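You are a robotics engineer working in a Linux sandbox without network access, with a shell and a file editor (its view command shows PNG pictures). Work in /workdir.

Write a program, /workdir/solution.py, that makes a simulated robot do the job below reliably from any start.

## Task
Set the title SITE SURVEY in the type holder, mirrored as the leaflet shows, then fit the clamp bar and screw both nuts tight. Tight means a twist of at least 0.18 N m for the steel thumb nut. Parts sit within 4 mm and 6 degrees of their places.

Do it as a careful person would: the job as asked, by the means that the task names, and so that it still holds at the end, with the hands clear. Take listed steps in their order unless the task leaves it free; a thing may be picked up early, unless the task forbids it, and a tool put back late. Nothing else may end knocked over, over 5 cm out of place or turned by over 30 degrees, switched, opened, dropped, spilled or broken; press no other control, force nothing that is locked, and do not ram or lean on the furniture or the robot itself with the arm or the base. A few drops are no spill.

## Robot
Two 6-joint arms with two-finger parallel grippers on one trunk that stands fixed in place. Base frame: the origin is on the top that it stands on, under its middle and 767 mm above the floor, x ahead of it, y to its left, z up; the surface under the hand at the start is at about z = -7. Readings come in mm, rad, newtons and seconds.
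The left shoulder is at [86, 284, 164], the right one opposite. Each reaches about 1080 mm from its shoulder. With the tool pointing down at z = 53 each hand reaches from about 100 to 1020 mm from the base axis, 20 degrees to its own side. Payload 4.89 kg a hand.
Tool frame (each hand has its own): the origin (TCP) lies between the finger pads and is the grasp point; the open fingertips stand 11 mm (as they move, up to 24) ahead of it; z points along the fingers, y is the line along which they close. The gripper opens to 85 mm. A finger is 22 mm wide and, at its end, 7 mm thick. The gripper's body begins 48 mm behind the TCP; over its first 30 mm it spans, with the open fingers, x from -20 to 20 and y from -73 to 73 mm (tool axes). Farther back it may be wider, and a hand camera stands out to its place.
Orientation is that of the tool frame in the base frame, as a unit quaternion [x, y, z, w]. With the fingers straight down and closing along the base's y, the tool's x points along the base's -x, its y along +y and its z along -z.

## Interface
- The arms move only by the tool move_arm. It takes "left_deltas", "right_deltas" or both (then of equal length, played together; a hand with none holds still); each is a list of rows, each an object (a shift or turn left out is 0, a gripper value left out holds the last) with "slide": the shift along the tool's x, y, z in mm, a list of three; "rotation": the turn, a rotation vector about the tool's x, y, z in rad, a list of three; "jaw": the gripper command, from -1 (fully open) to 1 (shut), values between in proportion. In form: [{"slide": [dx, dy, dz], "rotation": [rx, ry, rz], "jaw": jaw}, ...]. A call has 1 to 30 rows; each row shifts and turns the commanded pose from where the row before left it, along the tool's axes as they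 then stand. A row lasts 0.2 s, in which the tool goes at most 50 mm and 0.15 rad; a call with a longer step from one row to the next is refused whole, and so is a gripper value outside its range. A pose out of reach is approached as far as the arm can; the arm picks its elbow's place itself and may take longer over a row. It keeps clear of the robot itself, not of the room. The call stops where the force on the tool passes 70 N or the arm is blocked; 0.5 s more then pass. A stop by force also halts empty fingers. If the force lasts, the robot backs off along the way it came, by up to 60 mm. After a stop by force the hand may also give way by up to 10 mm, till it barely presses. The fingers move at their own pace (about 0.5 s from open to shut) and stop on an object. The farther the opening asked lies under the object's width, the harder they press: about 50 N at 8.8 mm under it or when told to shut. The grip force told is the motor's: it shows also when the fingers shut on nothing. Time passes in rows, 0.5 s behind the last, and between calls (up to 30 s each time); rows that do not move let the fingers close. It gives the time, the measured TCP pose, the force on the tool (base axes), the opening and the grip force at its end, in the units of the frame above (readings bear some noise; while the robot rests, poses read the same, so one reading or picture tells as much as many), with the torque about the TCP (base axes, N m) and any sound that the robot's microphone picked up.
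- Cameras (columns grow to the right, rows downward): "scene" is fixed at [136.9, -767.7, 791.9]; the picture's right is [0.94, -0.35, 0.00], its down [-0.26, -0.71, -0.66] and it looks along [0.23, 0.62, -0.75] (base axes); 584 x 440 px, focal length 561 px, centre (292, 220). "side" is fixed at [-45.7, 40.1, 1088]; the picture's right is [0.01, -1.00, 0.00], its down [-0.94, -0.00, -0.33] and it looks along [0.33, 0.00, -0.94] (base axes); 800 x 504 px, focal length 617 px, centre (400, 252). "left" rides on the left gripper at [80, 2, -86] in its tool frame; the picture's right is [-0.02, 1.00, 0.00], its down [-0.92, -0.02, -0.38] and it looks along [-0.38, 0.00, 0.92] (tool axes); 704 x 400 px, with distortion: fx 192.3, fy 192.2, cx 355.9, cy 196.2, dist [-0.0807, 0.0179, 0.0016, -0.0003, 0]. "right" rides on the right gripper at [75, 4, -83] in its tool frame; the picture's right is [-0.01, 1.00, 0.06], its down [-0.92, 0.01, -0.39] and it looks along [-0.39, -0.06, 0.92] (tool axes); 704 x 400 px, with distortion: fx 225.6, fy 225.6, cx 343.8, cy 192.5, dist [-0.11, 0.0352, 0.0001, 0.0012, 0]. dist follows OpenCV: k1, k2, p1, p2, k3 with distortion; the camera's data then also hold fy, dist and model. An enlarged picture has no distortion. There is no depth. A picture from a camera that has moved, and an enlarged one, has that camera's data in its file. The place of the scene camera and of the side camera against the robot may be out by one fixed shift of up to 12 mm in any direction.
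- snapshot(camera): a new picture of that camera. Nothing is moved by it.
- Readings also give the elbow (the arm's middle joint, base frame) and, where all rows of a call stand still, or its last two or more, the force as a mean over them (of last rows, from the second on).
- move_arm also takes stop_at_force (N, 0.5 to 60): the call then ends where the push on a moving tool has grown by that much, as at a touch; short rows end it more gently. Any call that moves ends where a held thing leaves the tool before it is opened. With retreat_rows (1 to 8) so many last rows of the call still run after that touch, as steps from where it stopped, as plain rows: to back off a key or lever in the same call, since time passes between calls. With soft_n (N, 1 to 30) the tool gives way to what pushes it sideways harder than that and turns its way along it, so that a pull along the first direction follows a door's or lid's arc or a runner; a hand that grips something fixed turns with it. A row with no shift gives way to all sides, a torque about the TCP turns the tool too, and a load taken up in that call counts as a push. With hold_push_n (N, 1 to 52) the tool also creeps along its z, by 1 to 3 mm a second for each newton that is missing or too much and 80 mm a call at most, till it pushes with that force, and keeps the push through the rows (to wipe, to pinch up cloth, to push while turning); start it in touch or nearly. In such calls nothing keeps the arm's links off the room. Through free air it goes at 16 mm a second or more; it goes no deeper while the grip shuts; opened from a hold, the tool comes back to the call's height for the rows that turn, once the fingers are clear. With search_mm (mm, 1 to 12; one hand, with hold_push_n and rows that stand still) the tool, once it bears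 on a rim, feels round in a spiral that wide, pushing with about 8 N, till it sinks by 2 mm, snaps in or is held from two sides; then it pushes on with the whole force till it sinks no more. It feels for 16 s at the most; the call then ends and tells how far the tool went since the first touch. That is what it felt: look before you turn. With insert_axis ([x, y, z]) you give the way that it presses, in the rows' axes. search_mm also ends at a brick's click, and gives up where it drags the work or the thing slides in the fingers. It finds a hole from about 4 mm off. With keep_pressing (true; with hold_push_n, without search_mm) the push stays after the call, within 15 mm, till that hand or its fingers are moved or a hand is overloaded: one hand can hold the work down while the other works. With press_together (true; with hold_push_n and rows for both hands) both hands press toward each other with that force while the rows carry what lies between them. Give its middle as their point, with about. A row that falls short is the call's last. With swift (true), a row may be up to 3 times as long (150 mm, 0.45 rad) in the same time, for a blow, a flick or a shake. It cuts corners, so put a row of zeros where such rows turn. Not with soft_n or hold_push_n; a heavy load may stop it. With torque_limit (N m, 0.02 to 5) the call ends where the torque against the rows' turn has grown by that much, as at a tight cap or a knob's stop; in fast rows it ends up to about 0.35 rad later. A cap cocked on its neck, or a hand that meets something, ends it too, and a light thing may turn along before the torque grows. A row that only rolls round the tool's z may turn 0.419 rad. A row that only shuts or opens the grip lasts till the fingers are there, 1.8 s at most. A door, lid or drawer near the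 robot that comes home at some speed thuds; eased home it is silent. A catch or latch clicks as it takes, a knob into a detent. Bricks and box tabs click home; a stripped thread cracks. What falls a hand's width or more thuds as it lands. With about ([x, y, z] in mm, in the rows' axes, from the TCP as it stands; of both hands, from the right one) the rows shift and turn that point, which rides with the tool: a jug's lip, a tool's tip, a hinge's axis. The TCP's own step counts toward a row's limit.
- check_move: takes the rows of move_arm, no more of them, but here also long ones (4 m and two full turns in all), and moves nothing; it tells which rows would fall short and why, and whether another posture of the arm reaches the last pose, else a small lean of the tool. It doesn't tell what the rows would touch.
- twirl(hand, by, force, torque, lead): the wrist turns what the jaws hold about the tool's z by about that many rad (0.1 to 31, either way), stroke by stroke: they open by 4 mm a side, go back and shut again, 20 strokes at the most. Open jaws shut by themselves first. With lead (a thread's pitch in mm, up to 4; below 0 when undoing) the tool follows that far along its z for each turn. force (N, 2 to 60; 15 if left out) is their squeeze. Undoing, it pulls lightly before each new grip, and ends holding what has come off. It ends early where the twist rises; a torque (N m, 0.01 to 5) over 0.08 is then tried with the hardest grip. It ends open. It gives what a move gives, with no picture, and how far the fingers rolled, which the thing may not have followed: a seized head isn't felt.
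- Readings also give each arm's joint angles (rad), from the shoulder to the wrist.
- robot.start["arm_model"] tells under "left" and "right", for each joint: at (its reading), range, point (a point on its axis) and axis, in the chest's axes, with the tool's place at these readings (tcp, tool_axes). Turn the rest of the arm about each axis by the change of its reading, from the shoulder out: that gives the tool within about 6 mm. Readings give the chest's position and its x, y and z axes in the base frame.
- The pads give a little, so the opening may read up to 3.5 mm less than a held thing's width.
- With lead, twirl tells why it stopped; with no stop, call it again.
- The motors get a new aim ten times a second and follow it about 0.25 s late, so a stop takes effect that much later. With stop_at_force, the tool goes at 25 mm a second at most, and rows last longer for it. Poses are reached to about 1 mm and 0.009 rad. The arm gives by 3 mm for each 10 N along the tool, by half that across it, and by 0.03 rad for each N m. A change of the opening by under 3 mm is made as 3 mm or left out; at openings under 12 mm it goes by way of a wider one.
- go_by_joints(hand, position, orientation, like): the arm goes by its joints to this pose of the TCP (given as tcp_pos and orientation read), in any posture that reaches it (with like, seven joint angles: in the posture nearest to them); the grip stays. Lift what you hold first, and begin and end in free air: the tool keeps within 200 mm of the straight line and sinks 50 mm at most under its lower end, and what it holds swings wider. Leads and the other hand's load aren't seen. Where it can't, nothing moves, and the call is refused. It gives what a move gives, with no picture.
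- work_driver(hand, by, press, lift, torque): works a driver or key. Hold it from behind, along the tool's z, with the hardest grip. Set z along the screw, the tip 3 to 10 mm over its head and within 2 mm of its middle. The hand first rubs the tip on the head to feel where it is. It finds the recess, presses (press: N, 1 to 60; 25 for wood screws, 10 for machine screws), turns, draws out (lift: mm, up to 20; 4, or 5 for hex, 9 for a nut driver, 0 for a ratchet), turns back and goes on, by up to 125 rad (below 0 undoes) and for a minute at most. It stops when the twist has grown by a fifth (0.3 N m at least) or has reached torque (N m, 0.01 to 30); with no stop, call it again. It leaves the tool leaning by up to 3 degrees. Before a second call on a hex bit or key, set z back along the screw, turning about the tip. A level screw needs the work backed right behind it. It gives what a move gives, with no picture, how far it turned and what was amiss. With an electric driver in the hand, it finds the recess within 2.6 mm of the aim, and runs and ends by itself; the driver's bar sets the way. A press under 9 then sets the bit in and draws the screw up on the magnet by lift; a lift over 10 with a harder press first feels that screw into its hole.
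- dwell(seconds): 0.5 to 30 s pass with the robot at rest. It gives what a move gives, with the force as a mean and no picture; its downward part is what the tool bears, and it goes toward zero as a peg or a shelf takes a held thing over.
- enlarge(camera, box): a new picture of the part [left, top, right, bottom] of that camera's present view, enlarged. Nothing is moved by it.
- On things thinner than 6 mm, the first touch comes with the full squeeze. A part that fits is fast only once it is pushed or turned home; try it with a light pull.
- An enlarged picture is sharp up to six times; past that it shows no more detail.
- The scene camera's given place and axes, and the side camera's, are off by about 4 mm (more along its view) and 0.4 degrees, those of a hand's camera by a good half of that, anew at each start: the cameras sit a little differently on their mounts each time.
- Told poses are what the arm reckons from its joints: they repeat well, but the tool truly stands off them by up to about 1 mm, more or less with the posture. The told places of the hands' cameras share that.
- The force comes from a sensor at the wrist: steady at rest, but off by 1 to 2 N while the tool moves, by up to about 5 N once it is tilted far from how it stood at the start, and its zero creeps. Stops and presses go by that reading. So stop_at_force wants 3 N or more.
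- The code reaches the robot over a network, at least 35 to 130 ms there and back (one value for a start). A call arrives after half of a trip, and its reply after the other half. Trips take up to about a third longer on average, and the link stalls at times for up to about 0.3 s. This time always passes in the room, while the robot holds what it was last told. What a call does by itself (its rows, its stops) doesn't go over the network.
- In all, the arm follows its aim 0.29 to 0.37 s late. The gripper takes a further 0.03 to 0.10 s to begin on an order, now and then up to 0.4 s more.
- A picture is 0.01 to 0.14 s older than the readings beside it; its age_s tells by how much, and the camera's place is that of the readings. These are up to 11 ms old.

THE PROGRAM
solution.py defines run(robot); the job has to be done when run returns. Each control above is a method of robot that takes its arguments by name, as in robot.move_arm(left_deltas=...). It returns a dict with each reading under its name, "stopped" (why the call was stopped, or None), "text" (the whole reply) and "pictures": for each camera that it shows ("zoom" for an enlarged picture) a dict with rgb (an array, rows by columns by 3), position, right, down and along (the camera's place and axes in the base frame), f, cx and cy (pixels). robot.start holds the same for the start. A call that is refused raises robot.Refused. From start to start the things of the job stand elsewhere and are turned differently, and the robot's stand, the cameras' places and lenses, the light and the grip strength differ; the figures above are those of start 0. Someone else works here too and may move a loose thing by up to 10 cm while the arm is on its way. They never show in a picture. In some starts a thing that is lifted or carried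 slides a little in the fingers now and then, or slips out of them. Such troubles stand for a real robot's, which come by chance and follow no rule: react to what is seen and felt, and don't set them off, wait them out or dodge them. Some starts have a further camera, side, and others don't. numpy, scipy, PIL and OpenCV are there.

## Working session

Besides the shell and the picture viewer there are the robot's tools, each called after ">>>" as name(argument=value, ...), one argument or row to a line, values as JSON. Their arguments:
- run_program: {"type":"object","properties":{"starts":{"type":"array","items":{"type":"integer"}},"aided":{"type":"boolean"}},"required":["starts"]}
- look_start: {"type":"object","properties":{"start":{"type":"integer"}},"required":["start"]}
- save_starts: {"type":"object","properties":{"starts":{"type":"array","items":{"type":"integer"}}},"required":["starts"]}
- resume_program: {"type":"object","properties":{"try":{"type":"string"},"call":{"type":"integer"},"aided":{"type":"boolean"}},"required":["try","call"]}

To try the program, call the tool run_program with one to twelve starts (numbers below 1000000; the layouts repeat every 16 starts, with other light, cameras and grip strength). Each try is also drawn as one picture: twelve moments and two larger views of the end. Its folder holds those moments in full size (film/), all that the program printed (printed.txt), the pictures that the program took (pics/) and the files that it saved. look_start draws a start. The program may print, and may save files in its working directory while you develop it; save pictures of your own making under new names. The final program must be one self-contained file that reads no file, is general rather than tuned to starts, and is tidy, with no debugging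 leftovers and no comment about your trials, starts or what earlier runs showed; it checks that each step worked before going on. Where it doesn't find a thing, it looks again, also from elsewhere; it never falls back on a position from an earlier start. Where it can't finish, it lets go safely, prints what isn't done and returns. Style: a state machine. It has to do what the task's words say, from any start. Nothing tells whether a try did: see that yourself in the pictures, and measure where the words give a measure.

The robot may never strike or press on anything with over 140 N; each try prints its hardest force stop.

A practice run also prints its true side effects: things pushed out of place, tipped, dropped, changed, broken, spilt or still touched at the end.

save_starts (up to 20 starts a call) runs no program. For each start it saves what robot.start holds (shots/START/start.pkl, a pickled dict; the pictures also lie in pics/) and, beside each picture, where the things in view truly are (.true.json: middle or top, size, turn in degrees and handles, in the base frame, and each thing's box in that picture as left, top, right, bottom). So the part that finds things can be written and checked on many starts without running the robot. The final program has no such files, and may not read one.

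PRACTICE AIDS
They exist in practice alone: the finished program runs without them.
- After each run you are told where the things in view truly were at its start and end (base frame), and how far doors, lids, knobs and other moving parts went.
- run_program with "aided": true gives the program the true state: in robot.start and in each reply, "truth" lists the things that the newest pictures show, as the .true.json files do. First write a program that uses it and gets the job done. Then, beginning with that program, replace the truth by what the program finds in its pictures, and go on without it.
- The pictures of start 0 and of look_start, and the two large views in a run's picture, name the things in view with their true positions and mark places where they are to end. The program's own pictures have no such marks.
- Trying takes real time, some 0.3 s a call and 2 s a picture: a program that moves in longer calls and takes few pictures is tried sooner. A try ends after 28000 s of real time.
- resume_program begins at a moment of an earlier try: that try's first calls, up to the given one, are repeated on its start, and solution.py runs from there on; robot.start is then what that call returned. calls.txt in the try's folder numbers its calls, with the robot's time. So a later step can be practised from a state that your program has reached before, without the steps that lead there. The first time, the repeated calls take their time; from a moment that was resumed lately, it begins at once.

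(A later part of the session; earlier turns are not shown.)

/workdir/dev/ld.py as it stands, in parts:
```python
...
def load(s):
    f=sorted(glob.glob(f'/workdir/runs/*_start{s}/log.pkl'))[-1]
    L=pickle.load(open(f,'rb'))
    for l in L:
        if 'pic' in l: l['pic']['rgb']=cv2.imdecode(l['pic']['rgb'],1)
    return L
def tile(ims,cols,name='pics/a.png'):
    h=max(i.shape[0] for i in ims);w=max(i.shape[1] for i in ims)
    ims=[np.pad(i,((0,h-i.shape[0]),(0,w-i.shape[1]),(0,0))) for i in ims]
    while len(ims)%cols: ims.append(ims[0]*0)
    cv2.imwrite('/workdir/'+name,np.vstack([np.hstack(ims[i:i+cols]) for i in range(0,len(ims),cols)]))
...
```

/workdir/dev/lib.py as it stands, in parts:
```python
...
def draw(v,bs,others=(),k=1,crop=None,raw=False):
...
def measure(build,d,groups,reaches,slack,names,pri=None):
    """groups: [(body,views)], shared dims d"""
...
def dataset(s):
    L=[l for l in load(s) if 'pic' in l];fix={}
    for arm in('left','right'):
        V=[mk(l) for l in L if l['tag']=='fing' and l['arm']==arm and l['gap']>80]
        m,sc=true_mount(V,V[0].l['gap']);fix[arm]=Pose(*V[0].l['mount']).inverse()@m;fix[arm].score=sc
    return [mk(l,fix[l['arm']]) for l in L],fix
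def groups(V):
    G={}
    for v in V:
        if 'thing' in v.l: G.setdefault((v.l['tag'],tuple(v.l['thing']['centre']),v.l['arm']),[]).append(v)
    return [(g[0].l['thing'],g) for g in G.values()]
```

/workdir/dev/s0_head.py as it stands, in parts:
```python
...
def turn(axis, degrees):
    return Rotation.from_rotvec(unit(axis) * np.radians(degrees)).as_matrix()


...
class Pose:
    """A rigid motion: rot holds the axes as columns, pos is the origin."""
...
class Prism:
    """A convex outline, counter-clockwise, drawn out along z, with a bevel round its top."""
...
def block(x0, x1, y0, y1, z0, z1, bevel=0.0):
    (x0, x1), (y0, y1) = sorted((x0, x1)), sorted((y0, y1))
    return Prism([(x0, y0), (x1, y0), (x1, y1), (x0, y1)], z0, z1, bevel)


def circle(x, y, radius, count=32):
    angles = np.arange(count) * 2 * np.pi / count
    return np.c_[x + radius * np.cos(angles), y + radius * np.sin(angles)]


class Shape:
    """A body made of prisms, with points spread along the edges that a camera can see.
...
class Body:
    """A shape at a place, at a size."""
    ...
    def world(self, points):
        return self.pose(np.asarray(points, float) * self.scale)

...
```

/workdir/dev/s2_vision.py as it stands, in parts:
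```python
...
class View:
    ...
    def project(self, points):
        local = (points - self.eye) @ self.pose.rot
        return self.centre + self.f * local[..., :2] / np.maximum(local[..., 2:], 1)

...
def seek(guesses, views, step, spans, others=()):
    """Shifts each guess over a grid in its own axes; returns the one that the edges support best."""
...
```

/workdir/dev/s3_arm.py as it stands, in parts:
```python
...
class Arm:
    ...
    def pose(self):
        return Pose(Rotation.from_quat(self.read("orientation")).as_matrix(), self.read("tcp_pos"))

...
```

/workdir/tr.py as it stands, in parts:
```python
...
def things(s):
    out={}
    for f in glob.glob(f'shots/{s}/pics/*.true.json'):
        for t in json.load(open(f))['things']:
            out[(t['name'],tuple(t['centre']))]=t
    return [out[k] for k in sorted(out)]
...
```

```bash
cd /workdir && cat dev/s3_arm.py dev/lib.py dev/ld.py dev/collect.py tr.py
```

```text
# ---------------------------------------------------------------- the arms

OPEN = 85.0
ROW_MM, ROW_RAD, ROWS_PER_CALL = 45.0, 0.14, 30
WRIST_RANGE = 168.0


class Setback(Exception):
    """A step did not work out; the state machine decides how to go on."""


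def upright(yaw, lean=0.0):
    """The tool pointing down, turned by yaw about the vertical and leant about its own y."""
    return turn(Z, yaw) @ DOWN @ turn(Y, lean)


def yaw_of(rot):
    return heading(rot[:, 1]) - 90


class Arm:
    """One arm with its gripper and its camera. readings is shared by both arms."""

    def __init__(self, robot, name, readings):
        self.robot, self.name, self.readings = robot, name, readings
        self.side = 1 if name == "left" else -1
        model = robot.start["arm_model"][name]
        self.base = np.add(model["point"][0], robot.start["chest position"])
        self.sideways = abs(np.subtract(model["tcp"], model["point"][0]) @ model["axis"][1])
        self.lens = robot.start["pictures"][name]
        self.told_mount = self.pose.inverse() @ camera_pose(self.lens)
        self.mount = self.told_mount
        self.opening = OPEN

    def read(self, what):
        return np.array(self.readings[f"{self.name}_{what}"], float)

    @property
    def pose(self):
        return Pose(Rotation.from_quat(self.read("orientation")).as_matrix(), self.read("tcp_pos"))

    @property
    def gap(self):
        return float(self.read("finger_gap"))

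    @property
    def force(self):
        return self.read("force")

    def call(self, control, **arguments):
        reply = getattr(self.robot, control)(**arguments)
        self.readings.update(reply)
        return reply

    def play(self, rows, **options):
        """Runs the rows; returns why they were stopped, or None."""
        for first in range(0, len(rows), ROWS_PER_CALL):
            options[f"{self.name}_deltas"] = rows[first:first + ROWS_PER_CALL]
            stopped = self.call("move_arm", **options)["stopped"]
            if stopped:
                return stopped
        return None

    def bearing(self, pose):
        """The direction in which the arm stands out when the tool is at this pose."""
        reach = (pose(-240 * Z) - self.base)[:2]
        swing = np.arcsin(min(1.0, self.sideways / np.linalg.norm(reach)))
        return heading(reach) + self.side * np.degrees(swing)

    def wrist(self, pose):
        """About how far the last joint is from its middle at this pose, in degrees."""
        return wrap(yaw_of(pose.rot) - self.bearing(pose))

    def rows(self, goals, step=ROW_MM):
        """Rows along straight lines through the goals, turning the way that the wrist allows."""
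        rows, start = [], self.pose
        for goal in goals:
            yaw = self.wrist(goal) + self.bearing(goal) - self.wrist(start) - self.bearing(start)
            rest = rotvec((turn(Z, yaw) @ start.rot).T @ goal.rot)
            angle = abs(np.radians(yaw)) + np.linalg.norm(rest)
            count = int(max(np.linalg.norm(goal.pos - start.pos) / step, angle / ROW_RAD)) + 1
            last = start
            for t in np.arange(1, count + 1) / count:
                pose = Pose(turn(Z, t * yaw) @ start.rot @ from_rotvec(t * rest),
                            start.pos + t * (goal.pos - start.pos))
                delta = last.inverse() @ pose
                rows.append({"slide": delta.pos.tolist(), "rotation": rotvec(delta.rot).tolist()})
                last = pose
            start = goal
        return rows

    def jaw(self, opening):
        self.opening = float(np.clip(opening, 0, OPEN))
        return 1 - 2 * self.opening / OPEN

    def move(self, *goals, opening=None, step=ROW_MM):
        """Goes through the goals in free air."""
        rows = self.rows(goals, step)
        if opening is not None:
            rows[0]["jaw"] = self.jaw(opening)
        stopped = self.play(rows)
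        if stopped or not self.is_at(goals[-1], 4, 2):
            raise Setback(f"the {self.name} arm did not reach its goal ({stopped})")

    def is_at(self, goal, mm, degrees):
        pose = self.pose
        return np.linalg.norm(pose.pos - goal.pos) < mm and degrees_between(pose.rot, goal.rot) < degrees

    def nudge(self, *shifts, **options):
        """Shifts the aim by each of the given vectors (base axes), also while in touch."""
        rot = self.pose.rot
        return self.play([{"slide": (shift @ rot).tolist()} for shift in shifts], **options)

    def grip(self, opening):
        self.play([{"jaw": self.jaw(opening)}, {}])

    def picture(self, low, high):
        """An enlarged picture that spans these tangents from the camera's axis."""
        lens = self.lens
        middle, half = (np.add(low, high) / 2), np.subtract(high, low) / 2
        rim = middle + np.array([[-1, 0], [0, -1], [1, 0], [0, 1]]) * half
        matrix = np.array([[lens["f"], 0, lens["cx"]], [0, lens.get("fy", lens["f"]), lens["cy"]], Z])
        distortion = np.array(lens.get("dist", np.zeros(5)), float)
        pixels = cv2.projectPoints(at_height(rim, 1.0), np.zeros(3), np.zeros(3), matrix, distortion)[0][:, 0]
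        whole = np.array(lens["rgb"].shape[1::-1])
        size = whole * np.clip((np.ptp(pixels, axis=0) / whole).max(), 1 / 6, 1)
        corner = np.clip((pixels.min(0) + pixels.max(0) - size) / 2, 0, whole - size)
        box = [int(round(v)) for v in (*corner, *(corner + size))]
        picture = self.call("enlarge", camera=self.name, box=box)["pictures"]["zoom"]
        tool = camera_pose(picture) @ self.told_mount.inverse()
        return View(picture, tool, self.mount, self.gap)

    def picture_of(self, points, margin):
        """An enlarged picture that shows the points, with so many mm around them."""
        local = (self.pose @ self.mount).inverse()(np.atleast_2d(points))
        depth = np.maximum(local[:, 2:], 30)
        low, high = ((local[:, :2] - margin) / depth).min(0), ((local[:, :2] + margin) / depth).max(0)
        return self.picture(np.clip(low, -1.5, 1.5), np.clip(high, -1.5, 1.5))

import glob
for _f in sorted(glob.glob('/workdir/dev/s[0-9]*_*.py')): exec(compile(open(_f).read(),_f,'exec'))
from ld import *
def mk(l,fix=Pose()):
    if 'tool' in l: v=View(l['pic'],Pose(*l['tool']),Pose(*l['mount'])@fix,l['gap'])
    else:
        t=Pose(l['R'],l['p']);v=View(l['pic'],t,t.inverse()@camera_pose(l['pic'])@fix,l['gap'])
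    v.l=l;return v
def draw(v,bs,others=(),k=1,crop=None,raw=False):
    im=cv2.resize(v.rgb[:,:,::-1].copy(),None,fx=k,fy=k,interpolation=cv2.INTER_CUBIC if k>=1 else cv2.INTER_AREA)
    for b,col in zip(bs,[(0,255,0),(255,0,255),(255,255,0)]*9):
        idx=b.shape.seen_from(b.local(v.eye));P=b.world(b.shape.points[idx])
        if not raw: P=P[v.shows(P,others)]
        for u in (v.project(P)+.5)*k-.5: cv2.circle(im,(int(u[0]*16),int(u[1]*16)),12,col,-1,cv2.LINE_AA,4)
    if crop:
        c=(v.project(bs[0].corners.mean(0))*k);im=cv2.getRectSubPix(im,(crop,crop),(float(c[0]),float(c[1])))
    return im
def measure(build,d,groups,reaches,slack,names,pri=None):
    """groups: [(body,views)], shared dims d"""
    d=np.array(d,float)
    for reach in reaches:
        sh=build(d);D=np.array([(build(d+1e-5*e).points-sh.points)/1e-5 for e in np.eye(len(d))])
        Js,rs=[],[];n=len(groups)
        for g,(b,V) in enumerate(groups):
            b.shape=sh
            for v in V:
                P,M,_=match_edges(v,b,reach,())
                if not len(P): continue
                loc=b.local(P);idx=np.linalg.norm(loc[:,None]-sh.points,axis=2).argmin(1);m=M@b.pose.rot
                O=np.zeros((len(P),6*n));O[:,6*g:6*g+6]=np.c_[m,b.scale*np.cross(loc,m)]
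                Js.append(np.c_[b.scale*np.einsum('knj,nj->nk',D[:,idx],m),O]);rs.append((M*(P-v.eye)).sum(1))
        J=np.vstack(Js);r=np.concatenate(rs);x=np.zeros(J.shape[1])
        p=np.r_[np.ones(len(d))*.5 if pri is None else pri,np.tile(1/(np.r_[slack[:3],np.radians(slack[3:6])]+1e-7)**2,n)]
        for _ in range(4):
            w=1/(1+((r+J@x)/(.4*reach))**2);x=-np.linalg.solve(J.T@(J*w[:,None])+np.diag(p),J.T@(w*r))
        d+=x[:len(d)]
        for (b,V),c in zip(groups,x[len(d):].reshape(-1,6)): b.pose=b.pose@Pose(from_rotvec(c[3:]),c[:3])
    for b,V in groups: b.shape=build(d)
    print(dict(zip(names.split(),d.round(2).tolist())),'mad %.3f'%np.median(abs(r)))
    return d
NOHAND=Body('n',Shape([block(0,1,0,1,0,1)],1),Pose(pos=[0,0,-999]))

def dataset(s):
    L=[l for l in load(s) if 'pic' in l];fix={}
    for arm in('left','right'):
        V=[mk(l) for l in L if l['tag']=='fing' and l['arm']==arm and l['gap']>80]
        m,sc=true_mount(V,V[0].l['gap']);fix[arm]=Pose(*V[0].l['mount']).inverse()@m;fix[arm].score=sc
    return [mk(l,fix[l['arm']]) for l in L],fix
def groups(V):
    G={}
    for v in V:
        if 'thing' in v.l: G.setdefault((v.l['tag'],tuple(v.l['thing']['centre']),v.l['arm']),[]).append(v)
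    return [(g[0].l['thing'],g) for g in G.values()]
import pickle,cv2,glob,numpy as np
def load(s):
    f=sorted(glob.glob(f'/workdir/runs/*_start{s}/log.pkl'))[-1]
    L=pickle.load(open(f,'rb'))
    for l in L:
        if 'pic' in l: l['pic']['rgb']=cv2.imdecode(l['pic']['rgb'],1)
    return L
def tile(ims,cols,name='pics/a.png'):
    h=max(i.shape[0] for i in ims);w=max(i.shape[1] for i in ims)
    ims=[np.pad(i,((0,h-i.shape[0]),(0,w-i.shape[1]),(0,0))) for i in ims]
    while len(ims)%cols: ims.append(ims[0]*0)
    cv2.imwrite('/workdir/'+name,np.vstack([np.hstack(ims[i:i+cols]) for i in range(0,len(ims),cols)]))
np.set_printoptions(precision=2,suppress=True,linewidth=200)
import pickle
def camera_pose(picture):
    axes = np.c_[picture["right"], picture["down"], picture["along"]]
    return Pose(from_rotvec(rotvec(axes)), picture["position"])
def View(picture,tool,mount,gap): return dict(pic=picture,tool=(tool.rot,tool.pos),mount=(mount.rot,mount.pos),gap=gap)
np.set_printoptions(precision=2,suppress=True)
def run(robot):
    rd=dict(robot.start);A={n:Arm(robot,n,rd) for n in('left','right')};LOG=[];TR={}
    def keep(tag,a,v,**k):
        v['pic']=dict(v['pic']);v['pic']['rgb']=cv2.imencode('.png',v['pic']['rgb'])[1]
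        LOG.append(dict(v,tag=tag,arm=a.name,truth=rd.get('truth'),**k))
        for t in rd['truth']: TR[(t['name'],tuple(t['centre']))]=t
    park=lambda a:Pose(DOWN,[330,a.side*450,300])
    for a in A.values(): a.move(Pose(DOWN,[*a.pose.pos[:2],360]),park(a).shifted(60*Z),park(a))
    for a in A.values():
        for y in range(510,-60,-90):
            R=upright(-90*a.side,12)
            a.move(Pose(R,np.array([380,a.side*y,330])-R@a.mount.pos))
            d=a.mount.rot.T@R.T@-Z;c=d[:2]/d[2]
            for lo in(-.85,0): keep('survey',a,a.picture([lo*-a.side-(1.28 if a.side>0 else 0),c[1]-.3],[lo*-a.side+(0 if a.side>0 else 1.28),c[1]+.3]))
        a.move(Pose(DOWN,[230,a.side*100,150]))
        for g in(85,45,12):
            a.grip(g)
            for s in ((-1,1) if g>50 else (0,)): keep('fing',a,a.picture_of(a.pose([[11,s*46,-20],[0,s*46,20]]),8))
        a.grip(85);a.move(park(a))
    for a in A.values():
        for t in list(TR.values()):
            c=np.array(t['centre']);n=t['name']
            if not any(k in n for k in('brass','nut','bar','holder')) or (c[1]*a.side<=0 and 'holder' not in n): continue
            try:
                if 'bar' in n or 'holder' in n:
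                    ax=turn(Z,t['yaw'])@X
                    for yaw,off in((t['yaw']+90,[70,0,110]),(t['yaw']-90,[70,0,110]),(t['yaw']-90,[-15,0,110])):
                        R=upright(yaw);g=Pose(R,c-R@off)
                        if abs(a.wrist(g))>165 or g(100*X)[0]>520: continue
                        a.move(a.pose.shifted(30*Z),g)
                        for s in(-1,1): keep(n,a,a.picture_of([c,c+s*ax*130],25),thing=t)
                else:
                    for off in([75,85,60],[70,0,60],[75,-85,60],[0,0,60]):
                        a.move(Pose(DOWN,c-DOWN@off));keep(n,a,a.picture_of(c,26),thing=t,off=off)
            except Setback as e: print(n,c,e,rd['text'][:150].replace('\n','|'));a.move(Pose(DOWN,[330,a.side*250,150]))
        if a.side<0:
            for k in range(3):
                g=Pose(upright(k*37),[300+k*31,-100+k*17,120]);a.move(g);E=[]
                for i in range(4):
                    e=g.inverse()@a.pose;E.append(np.r_[e.pos,np.degrees(rotvec(e.rot))].round(1).tolist());a.move(g.shifted(4*Z),g)
                LOG.append(dict(tag='settle',E=E))
        a.move(a.pose.shifted(60*Z),park(a))
    pickle.dump(LOG,open('log.pkl','wb'))
import json,glob,pickle
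def things(s):
    out={}
    for f in glob.glob(f'shots/{s}/pics/*.true.json'):
        for t in json.load(open(f))['things']:
            out[(t['name'],tuple(t['centre']))]=t
    return [out[k] for k in sorted(out)]
if __name__=='__main__':
  import numpy as np
  L=[]
  for s in range(9,16):
    d=pickle.load(open(f'shots/{s}/start.pkl','rb'))
    T=things(s)
    print(s,len(T),d['left_tcp_pos'],d['right_tcp_pos'],d['pictures']['left']['f'],d['pictures']['right']['f'],d['pictures']['left']['rgb'].shape,d['pictures']['scene']['position'])
    for t in T:
        if t['name'] in('type holder','clamp bar','type leaflet') or t.get('tilt',0)>0: print('    ',t['name'][-7:],t['centre'],t['size'],t.get('yaw'),t.get('tilt',0),t.get('foot_top_z'))
        if 'brass' in t['name'] or 'nut' in t['name']: L.append(t['centre'])
  L=np.array(L);print(L.min(0),L.max(0))
```

View /workdir/start0/pics/000_scene.png

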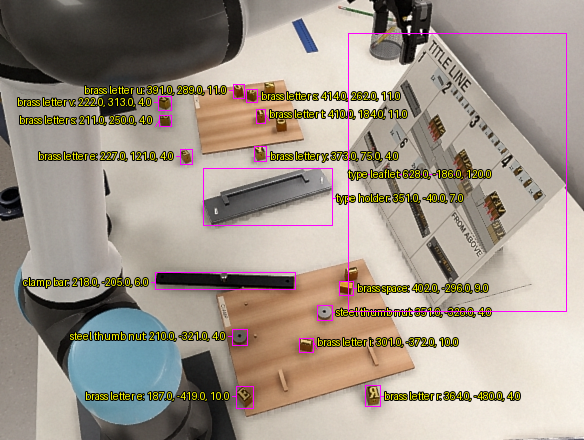

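```bash
cd /workdir && ls runs && python -c "
from tr import *
for t in things(0): print(t)
import pickle
d=pickle.load(open('shots/0/start.pkl','rb'));print(d.keys());print(d['arm_model'])
"
```

```text
002_start0
003_start0
004_start0
008_start0
008_start26
008_start29
008_start3
{'name': 'brass letter e', 'centre': [187.0, -419.0, 10.0], 'size': [13.0, 20.0, 22.0], 'yaw': -156.0, 'tilt': 0, 'foot_top_z': [-1.0, 21.0]}
{'name': 'brass letter e', 'centre': [227.0, 121.0, 4.0], 'size': [13.0, 20.0, 22.0], 'yaw': 14.0, 'tilt': 0, 'foot_top_z': [-7.0, 16.0]}
{'name': 'brass letter i', 'centre': [301.0, -372.0, 10.0], 'size': [10.0, 20.0, 22.0], 'yaw': 57.0, 'tilt': 0, 'foot_top_z': [-1.0, 21.0]}
{'name': 'brass letter r', 'centre': [364.0, -480.0, 4.0], 'size': [15.0, 20.0, 22.0], 'yaw': -12.0, 'tilt': 0, 'foot_top_z': [-7.0, 16.0]}
{'name': 'brass letter s', 'centre': [211.0, 250.0, 4.0], 'size': [12.0, 20.0, 22.0], 'yaw': 68.0, 'tilt': 0, 'foot_top_z': [-7.0, 16.0]}
{'name': 'brass letter s', 'centre': [414.0, 262.0, 11.0], 'size': [12.0, 20.0, 22.0], 'yaw': 35.0, 'tilt': 0, 'foot_top_z': [0.0, 22.0], 'box': [274, 76, 293, 93]}
{'name': 'brass letter t', 'centre': [410.0, 184.0, 11.0], 'size': [14.0, 20.0, 22.0], 'yaw': -3.0, 'tilt': 0, 'foot_top_z': [0.0, 22.0], 'box': [227, 78, 247, 91]}
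{'name': 'brass letter u', 'centre': [391.0, 289.0, 11.0], 'size': [16.0, 20.0, 22.0], 'yaw': 8.0, 'tilt': 0, 'foot_top_z': [0.0, 22.0], 'box': [288, 60, 307, 76]}
{'name': 'brass letter v', 'centre': [222.0, 313.0, 4.0], 'size': [17.0, 20.0, 22.0], 'yaw': 40.0, 'tilt': 0, 'foot_top_z': [-7.0, 16.0]}
{'name': 'brass letter y', 'centre': [373.0, 75.0, 4.0], 'size': [18.0, 20.0, 22.0], 'yaw': 2.0, 'tilt': 0, 'foot_top_z': [-7.0, 16.0], 'box': [160, 55, 187, 73]}
{'name': 'brass space', 'centre': [402.0, -296.0, 9.0], 'size': [11.0, 20.0, 19.0], 'yaw': 56.0, 'tilt': 0, 'foot_top_z': [-1.0, 18.0]}
{'name': 'clamp bar', 'centre': [218.0, -205.0, 6.0], 'size': [238.0, 22.0, 18.0], 'yaw': -24.0, 'tilt': 4, 'foot_top_z': [-7.0, 20.0]}
{'name': 'steel thumb nut', 'centre': [210.0, -321.0, 4.0], 'size': [23.0, 23.0, 11.0], 'yaw': 116.0, 'tilt': 0, 'foot_top_z': [-1.0, 10.0]}
{'name': 'steel thumb nut', 'centre': [351.0, -326.0, 4.0], 'size': [23.0, 23.0, 11.0], 'yaw': 63.0, 'tilt': 0, 'foot_top_z': [-1.0, 10.0]}
{'name': 'type holder', 'centre': [351.0, -40.0, 7.0], 'size': [246.0, 61.0, 27.0], 'yaw': 1.0, 'tilt': 0, 'foot_top_z': [-7.0, 21.0], 'box': [23, -24, 158, 130]}
{'name': 'type leaflet', 'centre': [628.0, -186.0, 120.0], 'size': [402.0, 184.0, 254.0], 'yaw': -93.0, 'tilt': 0, 'foot_top_z': [-7.0, 247.0], 'box': [-60, 157, 209, 369]}
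dict_keys(['stopped', 'text', 'time', 'left_tcp_pos', 'left_orientation', 'left_force', 'left_ft_torque', 'left_finger_gap', 'left_grasp_force', 'left_joint angles', 'left_elbow', 'right_tcp_pos', 'right_orientation', 'right_force', 'right_ft_torque', 'right_finger_gap', 'right_grasp_force', 'right_joint angles', 'right_elbow', 'chest position', 'chest axes', 'pictures', 'arm_model'])
{'left': {'at': [-0.18902, -0.02793, 0.0, 1.77849, 1.75074, 1.57132, -0.18867], 'range': [[-2.96706, 2.96706], [-1.65806, 1.95477], [0.0, 0.0], [0.03491, 2.86234], [-1.15192, 4.76475], [-2.96706, 2.96706], [-3.05433, 3.05433]], 'point': [[60.0, 420.0, 0.0], [85.9, 284.5, 0.0], [85.9, 284.5, 0.0], [49.7, 410.9, 424.9], [428.5, 483.4, 354.8], [452.3, 358.6, 354.8], [550.6, 377.5, 254.8]], 'axis': [[0.0, 0.0, -1.0], [-0.1879, 0.9822, 0.0], [0.0, 0.0, 0.0], [-0.1879, 0.9822, 0.0], [0.1879, -0.9822, 0.0], [0.9822, 0.1879, 0.0001], [0.0, -0.0005, 1.0]], 'slides': [False, False, False, False, False, False, False], 'tcp': [550.6, 377.5, 112.7], 'tool_axes': [[-1.0, -0.0004, 0.0], [-0.0004, 1.0, 0.0005], [0.0, 0.0005, -1.0]]}, 'right': {'at': [0.37402, 0.22131, 0.0, 1.40883, 1.62996, 1.56975, 0.37367], 'range': [[-2.96706, 2.96706], [-1.65806, 1.95477], [0.0, 0.0], [0.03491, 2.86234], [-1.15192, 4.76475], [-2.96706, 2.96706], [-3.05433, 3.05433]], 'point': [[60.0, -420.0, 0.0], [9.6, -291.5, 0.0], [9.6, -291.5, 0.0], [144.3, -379.4, 414.7], [508.6, -236.5, 391.4], [462.2, -118.2, 391.4], [555.2, -81.6, 291.3]], 'axis': [[0.0, 0.0, 1.0], [-0.3653, 0.9309, 0.0], [0.0, 0.0, 0.0], [-0.3653, 0.9309, 0.0], [0.3653, -0.9309, 0.0], [-0.9309, -0.3653, 0.0004], [-0.0007, 0.0008, -1.0]], 'slides': [False, False, False, False, False, False, False], 'tcp': [555.1, -81.5, 149.3], 'tool_axes': [[-1.0, -0.0003, 0.0007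], [-0.0003, 1.0, 0.0008], [-0.0007, 0.0008, -1.0]]}}
```

```bash
cd /workdir/dev && cat > t5.py <<'E'
from lib import *
ims=[]
for s in (0,26):
    V,fix=dataset(s)
    for t,g in groups(V):
        if 'bar' in t['name']:
            print(s,t,len(g))
            ims+=[v.rgb[:,:,::-1] for v in g[:2]]
        if 'nut' in t['name']:
            print(s,t,len(g))
tile(ims,2)
E
python t5.py
```

```text
0 {'name': 'clamp bar', 'centre': [218.0, -205.0, 6.0], 'size': [238.0, 22.0, 18.0], 'yaw': -24.0, 'tilt': 4, 'foot_top_z': [-7.0, 20.0]} 2
0 {'name': 'steel thumb nut', 'centre': [351.0, -326.0, 4.0], 'size': [23.0, 23.0, 11.0], 'yaw': 63.0, 'tilt': 0, 'foot_top_z': [-1.0, 10.0]} 4
0 {'name': 'steel thumb nut', 'centre': [210.0, -321.0, 4.0], 'size': [23.0, 23.0, 11.0], 'yaw': 116.0, 'tilt': 0, 'foot_top_z': [-1.0, 10.0]} 3
26 {'name': 'clamp bar', 'centre': [467.0, -327.0, 17.0], 'size': [244.0, 23.0, 19.0], 'yaw': 19.0, 'tilt': 5, 'foot_top_z': [-3.0, 36.0]} 6
26 {'name': 'steel thumb nut', 'centre': [448.0, -267.0, 8.0], 'size': [24.0, 24.0, 11.0], 'yaw': -56.0, 'tilt': 0, 'foot_top_z': [3.0, 14.0]} 4
26 {'name': 'steel thumb nut', 'centre': [332.0, -189.0, 8.0], 'size': [24.0, 24.0, 11.0], 'yaw': -155.0, 'tilt': 0, 'foot_top_z': [3.0, 14.0]} 4
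```

View /workdir/pics/a.png

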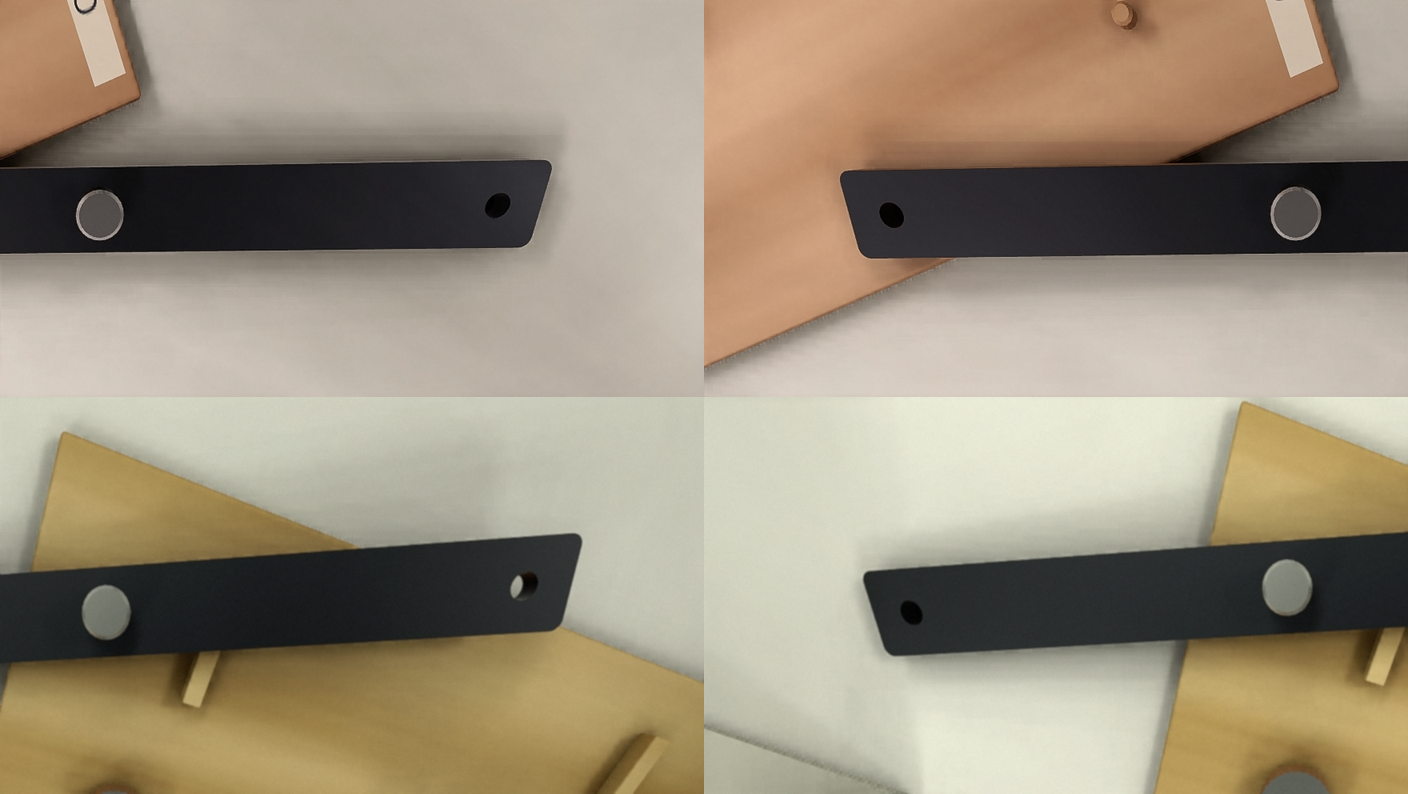

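```bash
cd /workdir/dev && cat > t5.py <<'E'
from lib import *
ims=[]
SC={0:246/256,3:247/256,26:252/256,29:255/256}
def build(d):
    L,W,T,kr,kt,hx,hr,kb=d
    return Shape([block(-L,L,-W,W,0,T),Prism(circle(0,0,kr,24),T,kt,kb)],2.5,[(circle(s*hx,0,hr,16),T,1) for s in(-1,1)]+[(circle(s*hx,0,hr,16),0.001+T,1) for s in()])
d=[124,11.5,6,5.5,19.2,112.1,3.3,.6]
G=[];nim=[]
for s in (0,3,26,29):
    V,fix=dataset(s)
    for t,g in groups(V):
        if 'bar' in t['name']:
            gs=[]
            for tl in(-1,1):
                R=turn(Z,t['yaw'])@turn(Y,tl*t['tilt'])
                gs.append(Body('bar',build(d),Pose(R,np.array(t['centre'])-R@Z*9.6*SC[s]),SC[s]))
            b=seek(gs,g,1,(3,3,3))
            b=fit(b,g,(2,1.5,1,.7),(3,3,3,3,3,3,0));print(s,len(g),b.score,b.pose.pos,t)
            G.append((b,g))
        if 'nut' in t['name']:
            nim+=[cv2.getRectSubPix(v.rgb[:,:,::-1].copy(),(300,300),tuple(map(float,v.project(np.array(t['centre']))))) for v in (g[0],g[1],g[-1])]
d=measure(build,d,G,(1.5,1,.7,.5,.3,.3),(3,3,3,3,3,3),'L W T kr kt hx hr kb')
for b,g in G:
    print(b.pose.pos,b.pose.rot[:,2])
    ims+=[draw(v,[b]) for v in g[-1:]]
tile(ims,2)
tile(nim[:18],6,'pics/b.png')
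E
python t5.py
```

```text
0 2 0.8025641025641026 [ 218.66 -205.37   -2.06] {'name': 'clamp bar', 'centre': [218.0, -205.0, 6.0], 'size': [238.0, 22.0, 18.0], 'yaw': -24.0, 'tilt': 4, 'foot_top_z': [-7.0, 20.0]}
3 4 0.7384453781512605 [292.46 215.41   5.47] {'name': 'clamp bar', 'centre': [292.0, 218.0, 12.0], 'size': [240.0, 22.0, 19.0], 'yaw': 80.0, 'tilt': 2, 'foot_top_z': [-2.0, 26.0]}
26 6 0.7255813953488373 [ 466.35 -327.21    9.8 ] {'name': 'clamp bar', 'centre': [467.0, -327.0, 17.0], 'size': [244.0, 23.0, 19.0], 'yaw': 19.0, 'tilt': 5, 'foot_top_z': [-3.0, 36.0]}
29 6 0.7157326130992573 [ 380.85 -386.14    5.35] {'name': 'clamp bar', 'centre': [381.0, -387.0, 12.0], 'size': [247.0, 23.0, 19.0], 'yaw': -86.0, 'tilt': 3, 'foot_top_z': [-3.0, 27.0]}
{'L': 123.38, 'W': 11.42, 'T': 8.04, 'kr': 6.43, 'kt': 20.88, 'hx': 111.5, 'hr': 3.28, 'kb': -0.07} mad 0.080
[ 217.78 -205.48   -1.81] [-0.01  0.05  1.  ]
[292.52 215.17   3.78] [-0.03  0.05  1.  ]
[ 466.89 -326.91    8.1 ] [0.08 0.01 1.  ]
[ 380.81 -386.23    3.65] [ 0.01 -0.05  1.  ]
```

View /workdir/pics/a.png

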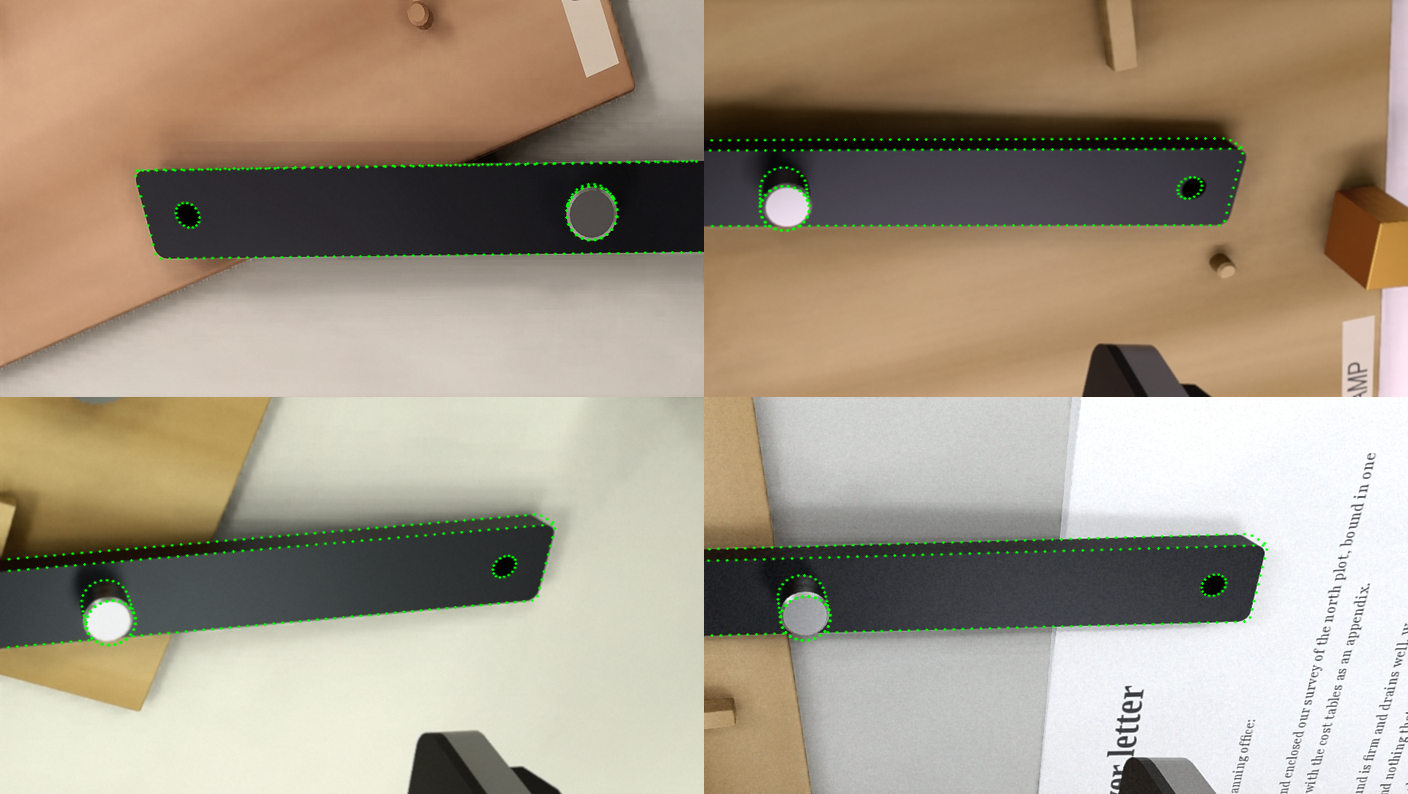

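View /workdir/pics/b.png

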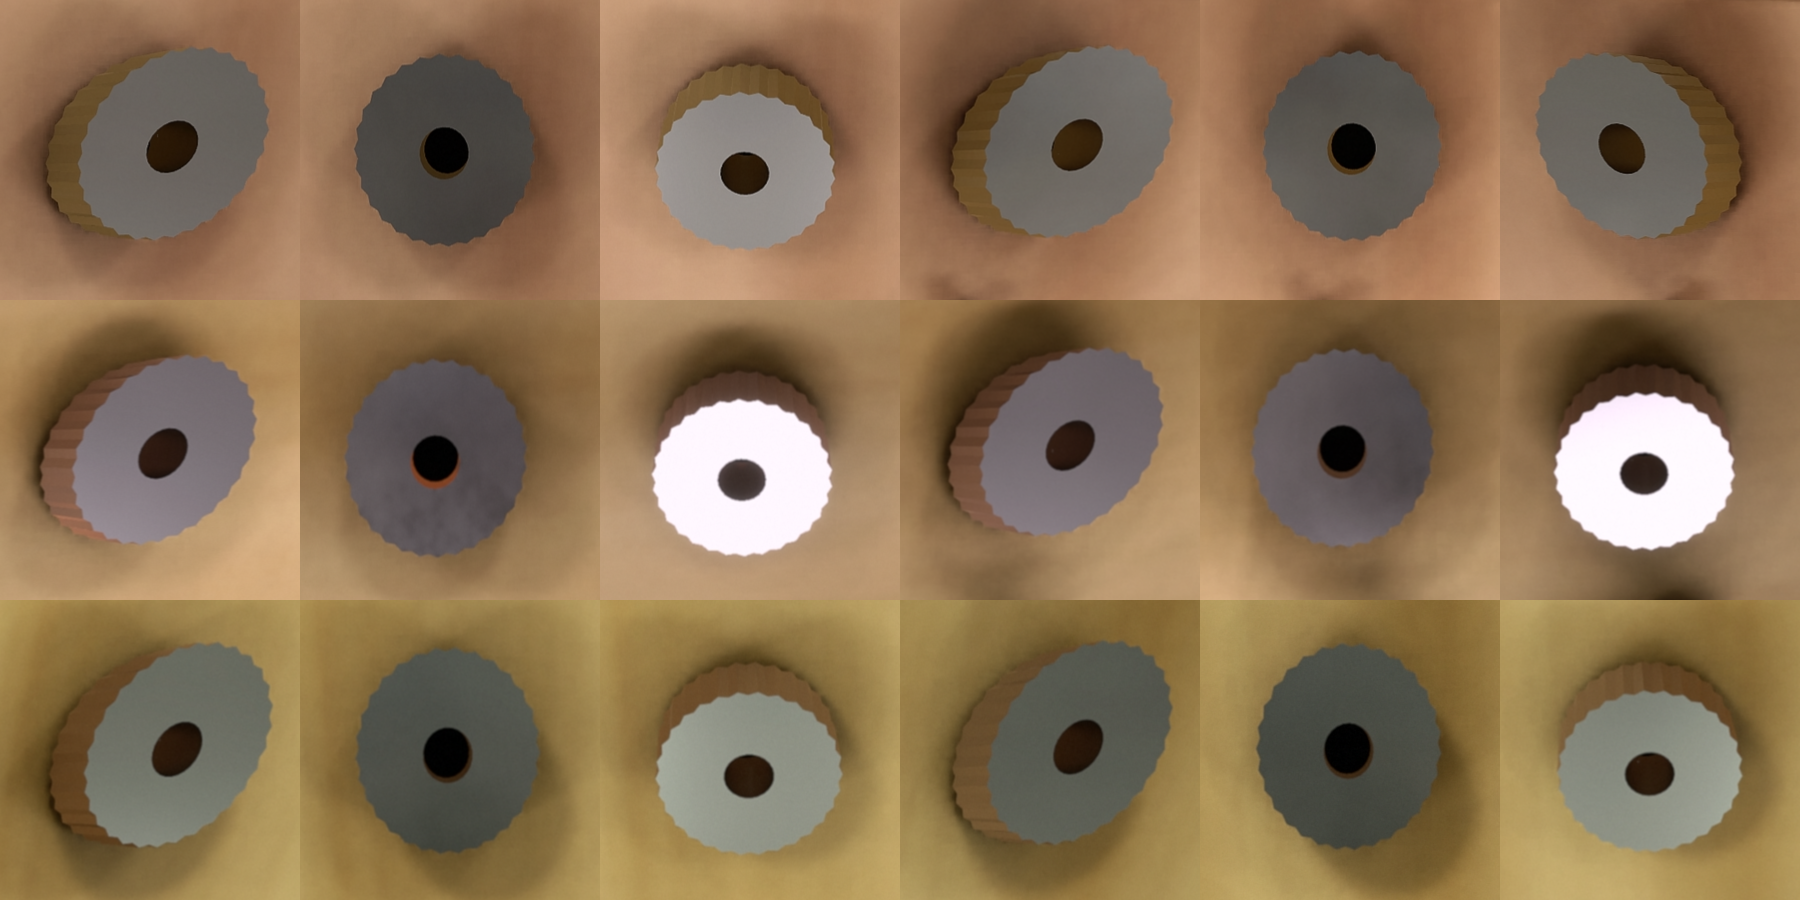

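```bash
cd /workdir/dev && cat > t5.py <<'E'
from lib import *
ims=[]
SC={0:246/256,3:247.3/256,26:252/256,29:255/256}
def build(d):
    L,W,T,kr,kt,hx,hr,kb=d
    return Shape([block(-L,L,-W,W,0,T),Prism(circle(0,0,kr,24),T,kt,kb)],2.5,[(circle(s*hx,0,hr,16),T,1) for s in(-1,1)])
def bn(d):
    r,h,hr=d
    return Shape([Prism(circle(0,0,r,32),0,h)],1.2,[(circle(0,0,hr,24),h,1)])
d=[124,11.5,7,6,19.2,112.1,3.3,.6];dn=[11.8,11,3]
G=[];N=[]
for s in (0,3,26,29):
    V,fix=dataset(s)
    for t,g in groups(V):
        if 'bar' in t['name'] and len(g)>2:
            gs=[]
            for tl,rl in itertools.product((-5,-3,0,3,5),(-3,0,3)):
                R=turn(Z,t['yaw'])@turn(Y,tl)@turn(X,rl)
                gs.append(Body('bar',build(d),Pose(R,np.array(t['centre'])-R@Z*9.6*SC[s]),SC[s]))
            b=seek(gs,g,1,(3,3,3))
            b=fit(b,g,(3,2,1.5,1,.7,.5,.3),(3,3,3,3,3,3,0.01));print(s,len(g),b.score,b.scale/SC[s],b.world([0,0,9.6]),t['centre'])
            G.append((b,g))
        if 'nut' in t['name']:
            b=seek([Body('n',bn(dn),Pose(pos=np.array(t['centre'])-5.5*Z),SC[s])],g,1,(3,3,3))
            b=fit(b,g,(1.5,1,.7,.5),(3,3,3,3,3,0,0));N.append((b,g));print('nut',b.score,b.world(5.5*Z)-t['centre'],b.pose.rot[:,2])
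d=measure(build,d,G,(.7,.5,.3,.3),(3,3,3,3,3,3),'L W T kr kt hx hr kb')
dn=measure(bn,dn,N,(.7,.5,.5),(3,3,3,3,3,0),'r h hr')
for b,g in G:
    print(b.pose.pos,b.pose.rot[:,2])
    for v in g[-1:]:
        im=draw(v,[b],k=3)
        for p in ([0,0,12],[112,0,4],[-112,0,4]):
            c=v.project(b.world(p))*3
            if 0<c[0]<im.shape[1]: ims.append(cv2.getRectSubPix(im,(400,400),tuple(map(float,c))))
tile(ims,3)
E
python t5.py
```

```text
nut 0.9105691056910569 [ 0.1  -0.51  0.69] [-0.01  0.    1.  ]
nut 0.8567415730337079 [-0.33  0.1   0.73] [-0.01 -0.    1.  ]
3 4 0.6278825995807128 0.997486167253914 [292.37 216.11  13.96] [292.0, 218.0, 12.0]
nut 0.6012145748987854 [ 1.4  -1.39  0.97] [-0.06 -0.03  1.  ]
nut 0.6923076923076923 [ 0.15 -0.91  1.38] [-0.05 -0.    1.  ]
26 6 0.6337558372248165 0.9991014973350733 [ 467.45 -327.02   18.36] [467.0, -327.0, 17.0]
nut 0.9591836734693877 [ 0.37 -0.42  1.07] [-0.01 -0.    1.  ]
nut 0.9591836734693877 [-0.02 -0.33  1.29] [-0.01 -0.    1.  ]
29 6 0.5418502202643172 0.9950260115650819 [ 380.86 -386.9    14.06] [381.0, -387.0, 12.0]
nut 0.771255060728745 [-0.46  0.7   0.68] [-0.   -0.01  1.  ]
nut 0.693089430894309 [-0.21  0.05  0.57] [-0.03  0.    1.  ]
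{'L': 123.84, 'W': 11.43, 'T': 8.13, 'kr': 6.34, 'kt': 19.99, 'hx': 111.96, 'hr': 3.28, 'kb': 0.42} mad 0.093
{'r': 11.83, 'h': 10.43, 'hr': 3.18} mad 0.141
[292.63 215.77   3.73] [-0.03  0.05  1.  ]
[ 466.55 -327.05    8.09] [0.08 0.01 1.  ]
[ 380.79 -386.3     3.59] [ 0.01 -0.05  1.  ]
```

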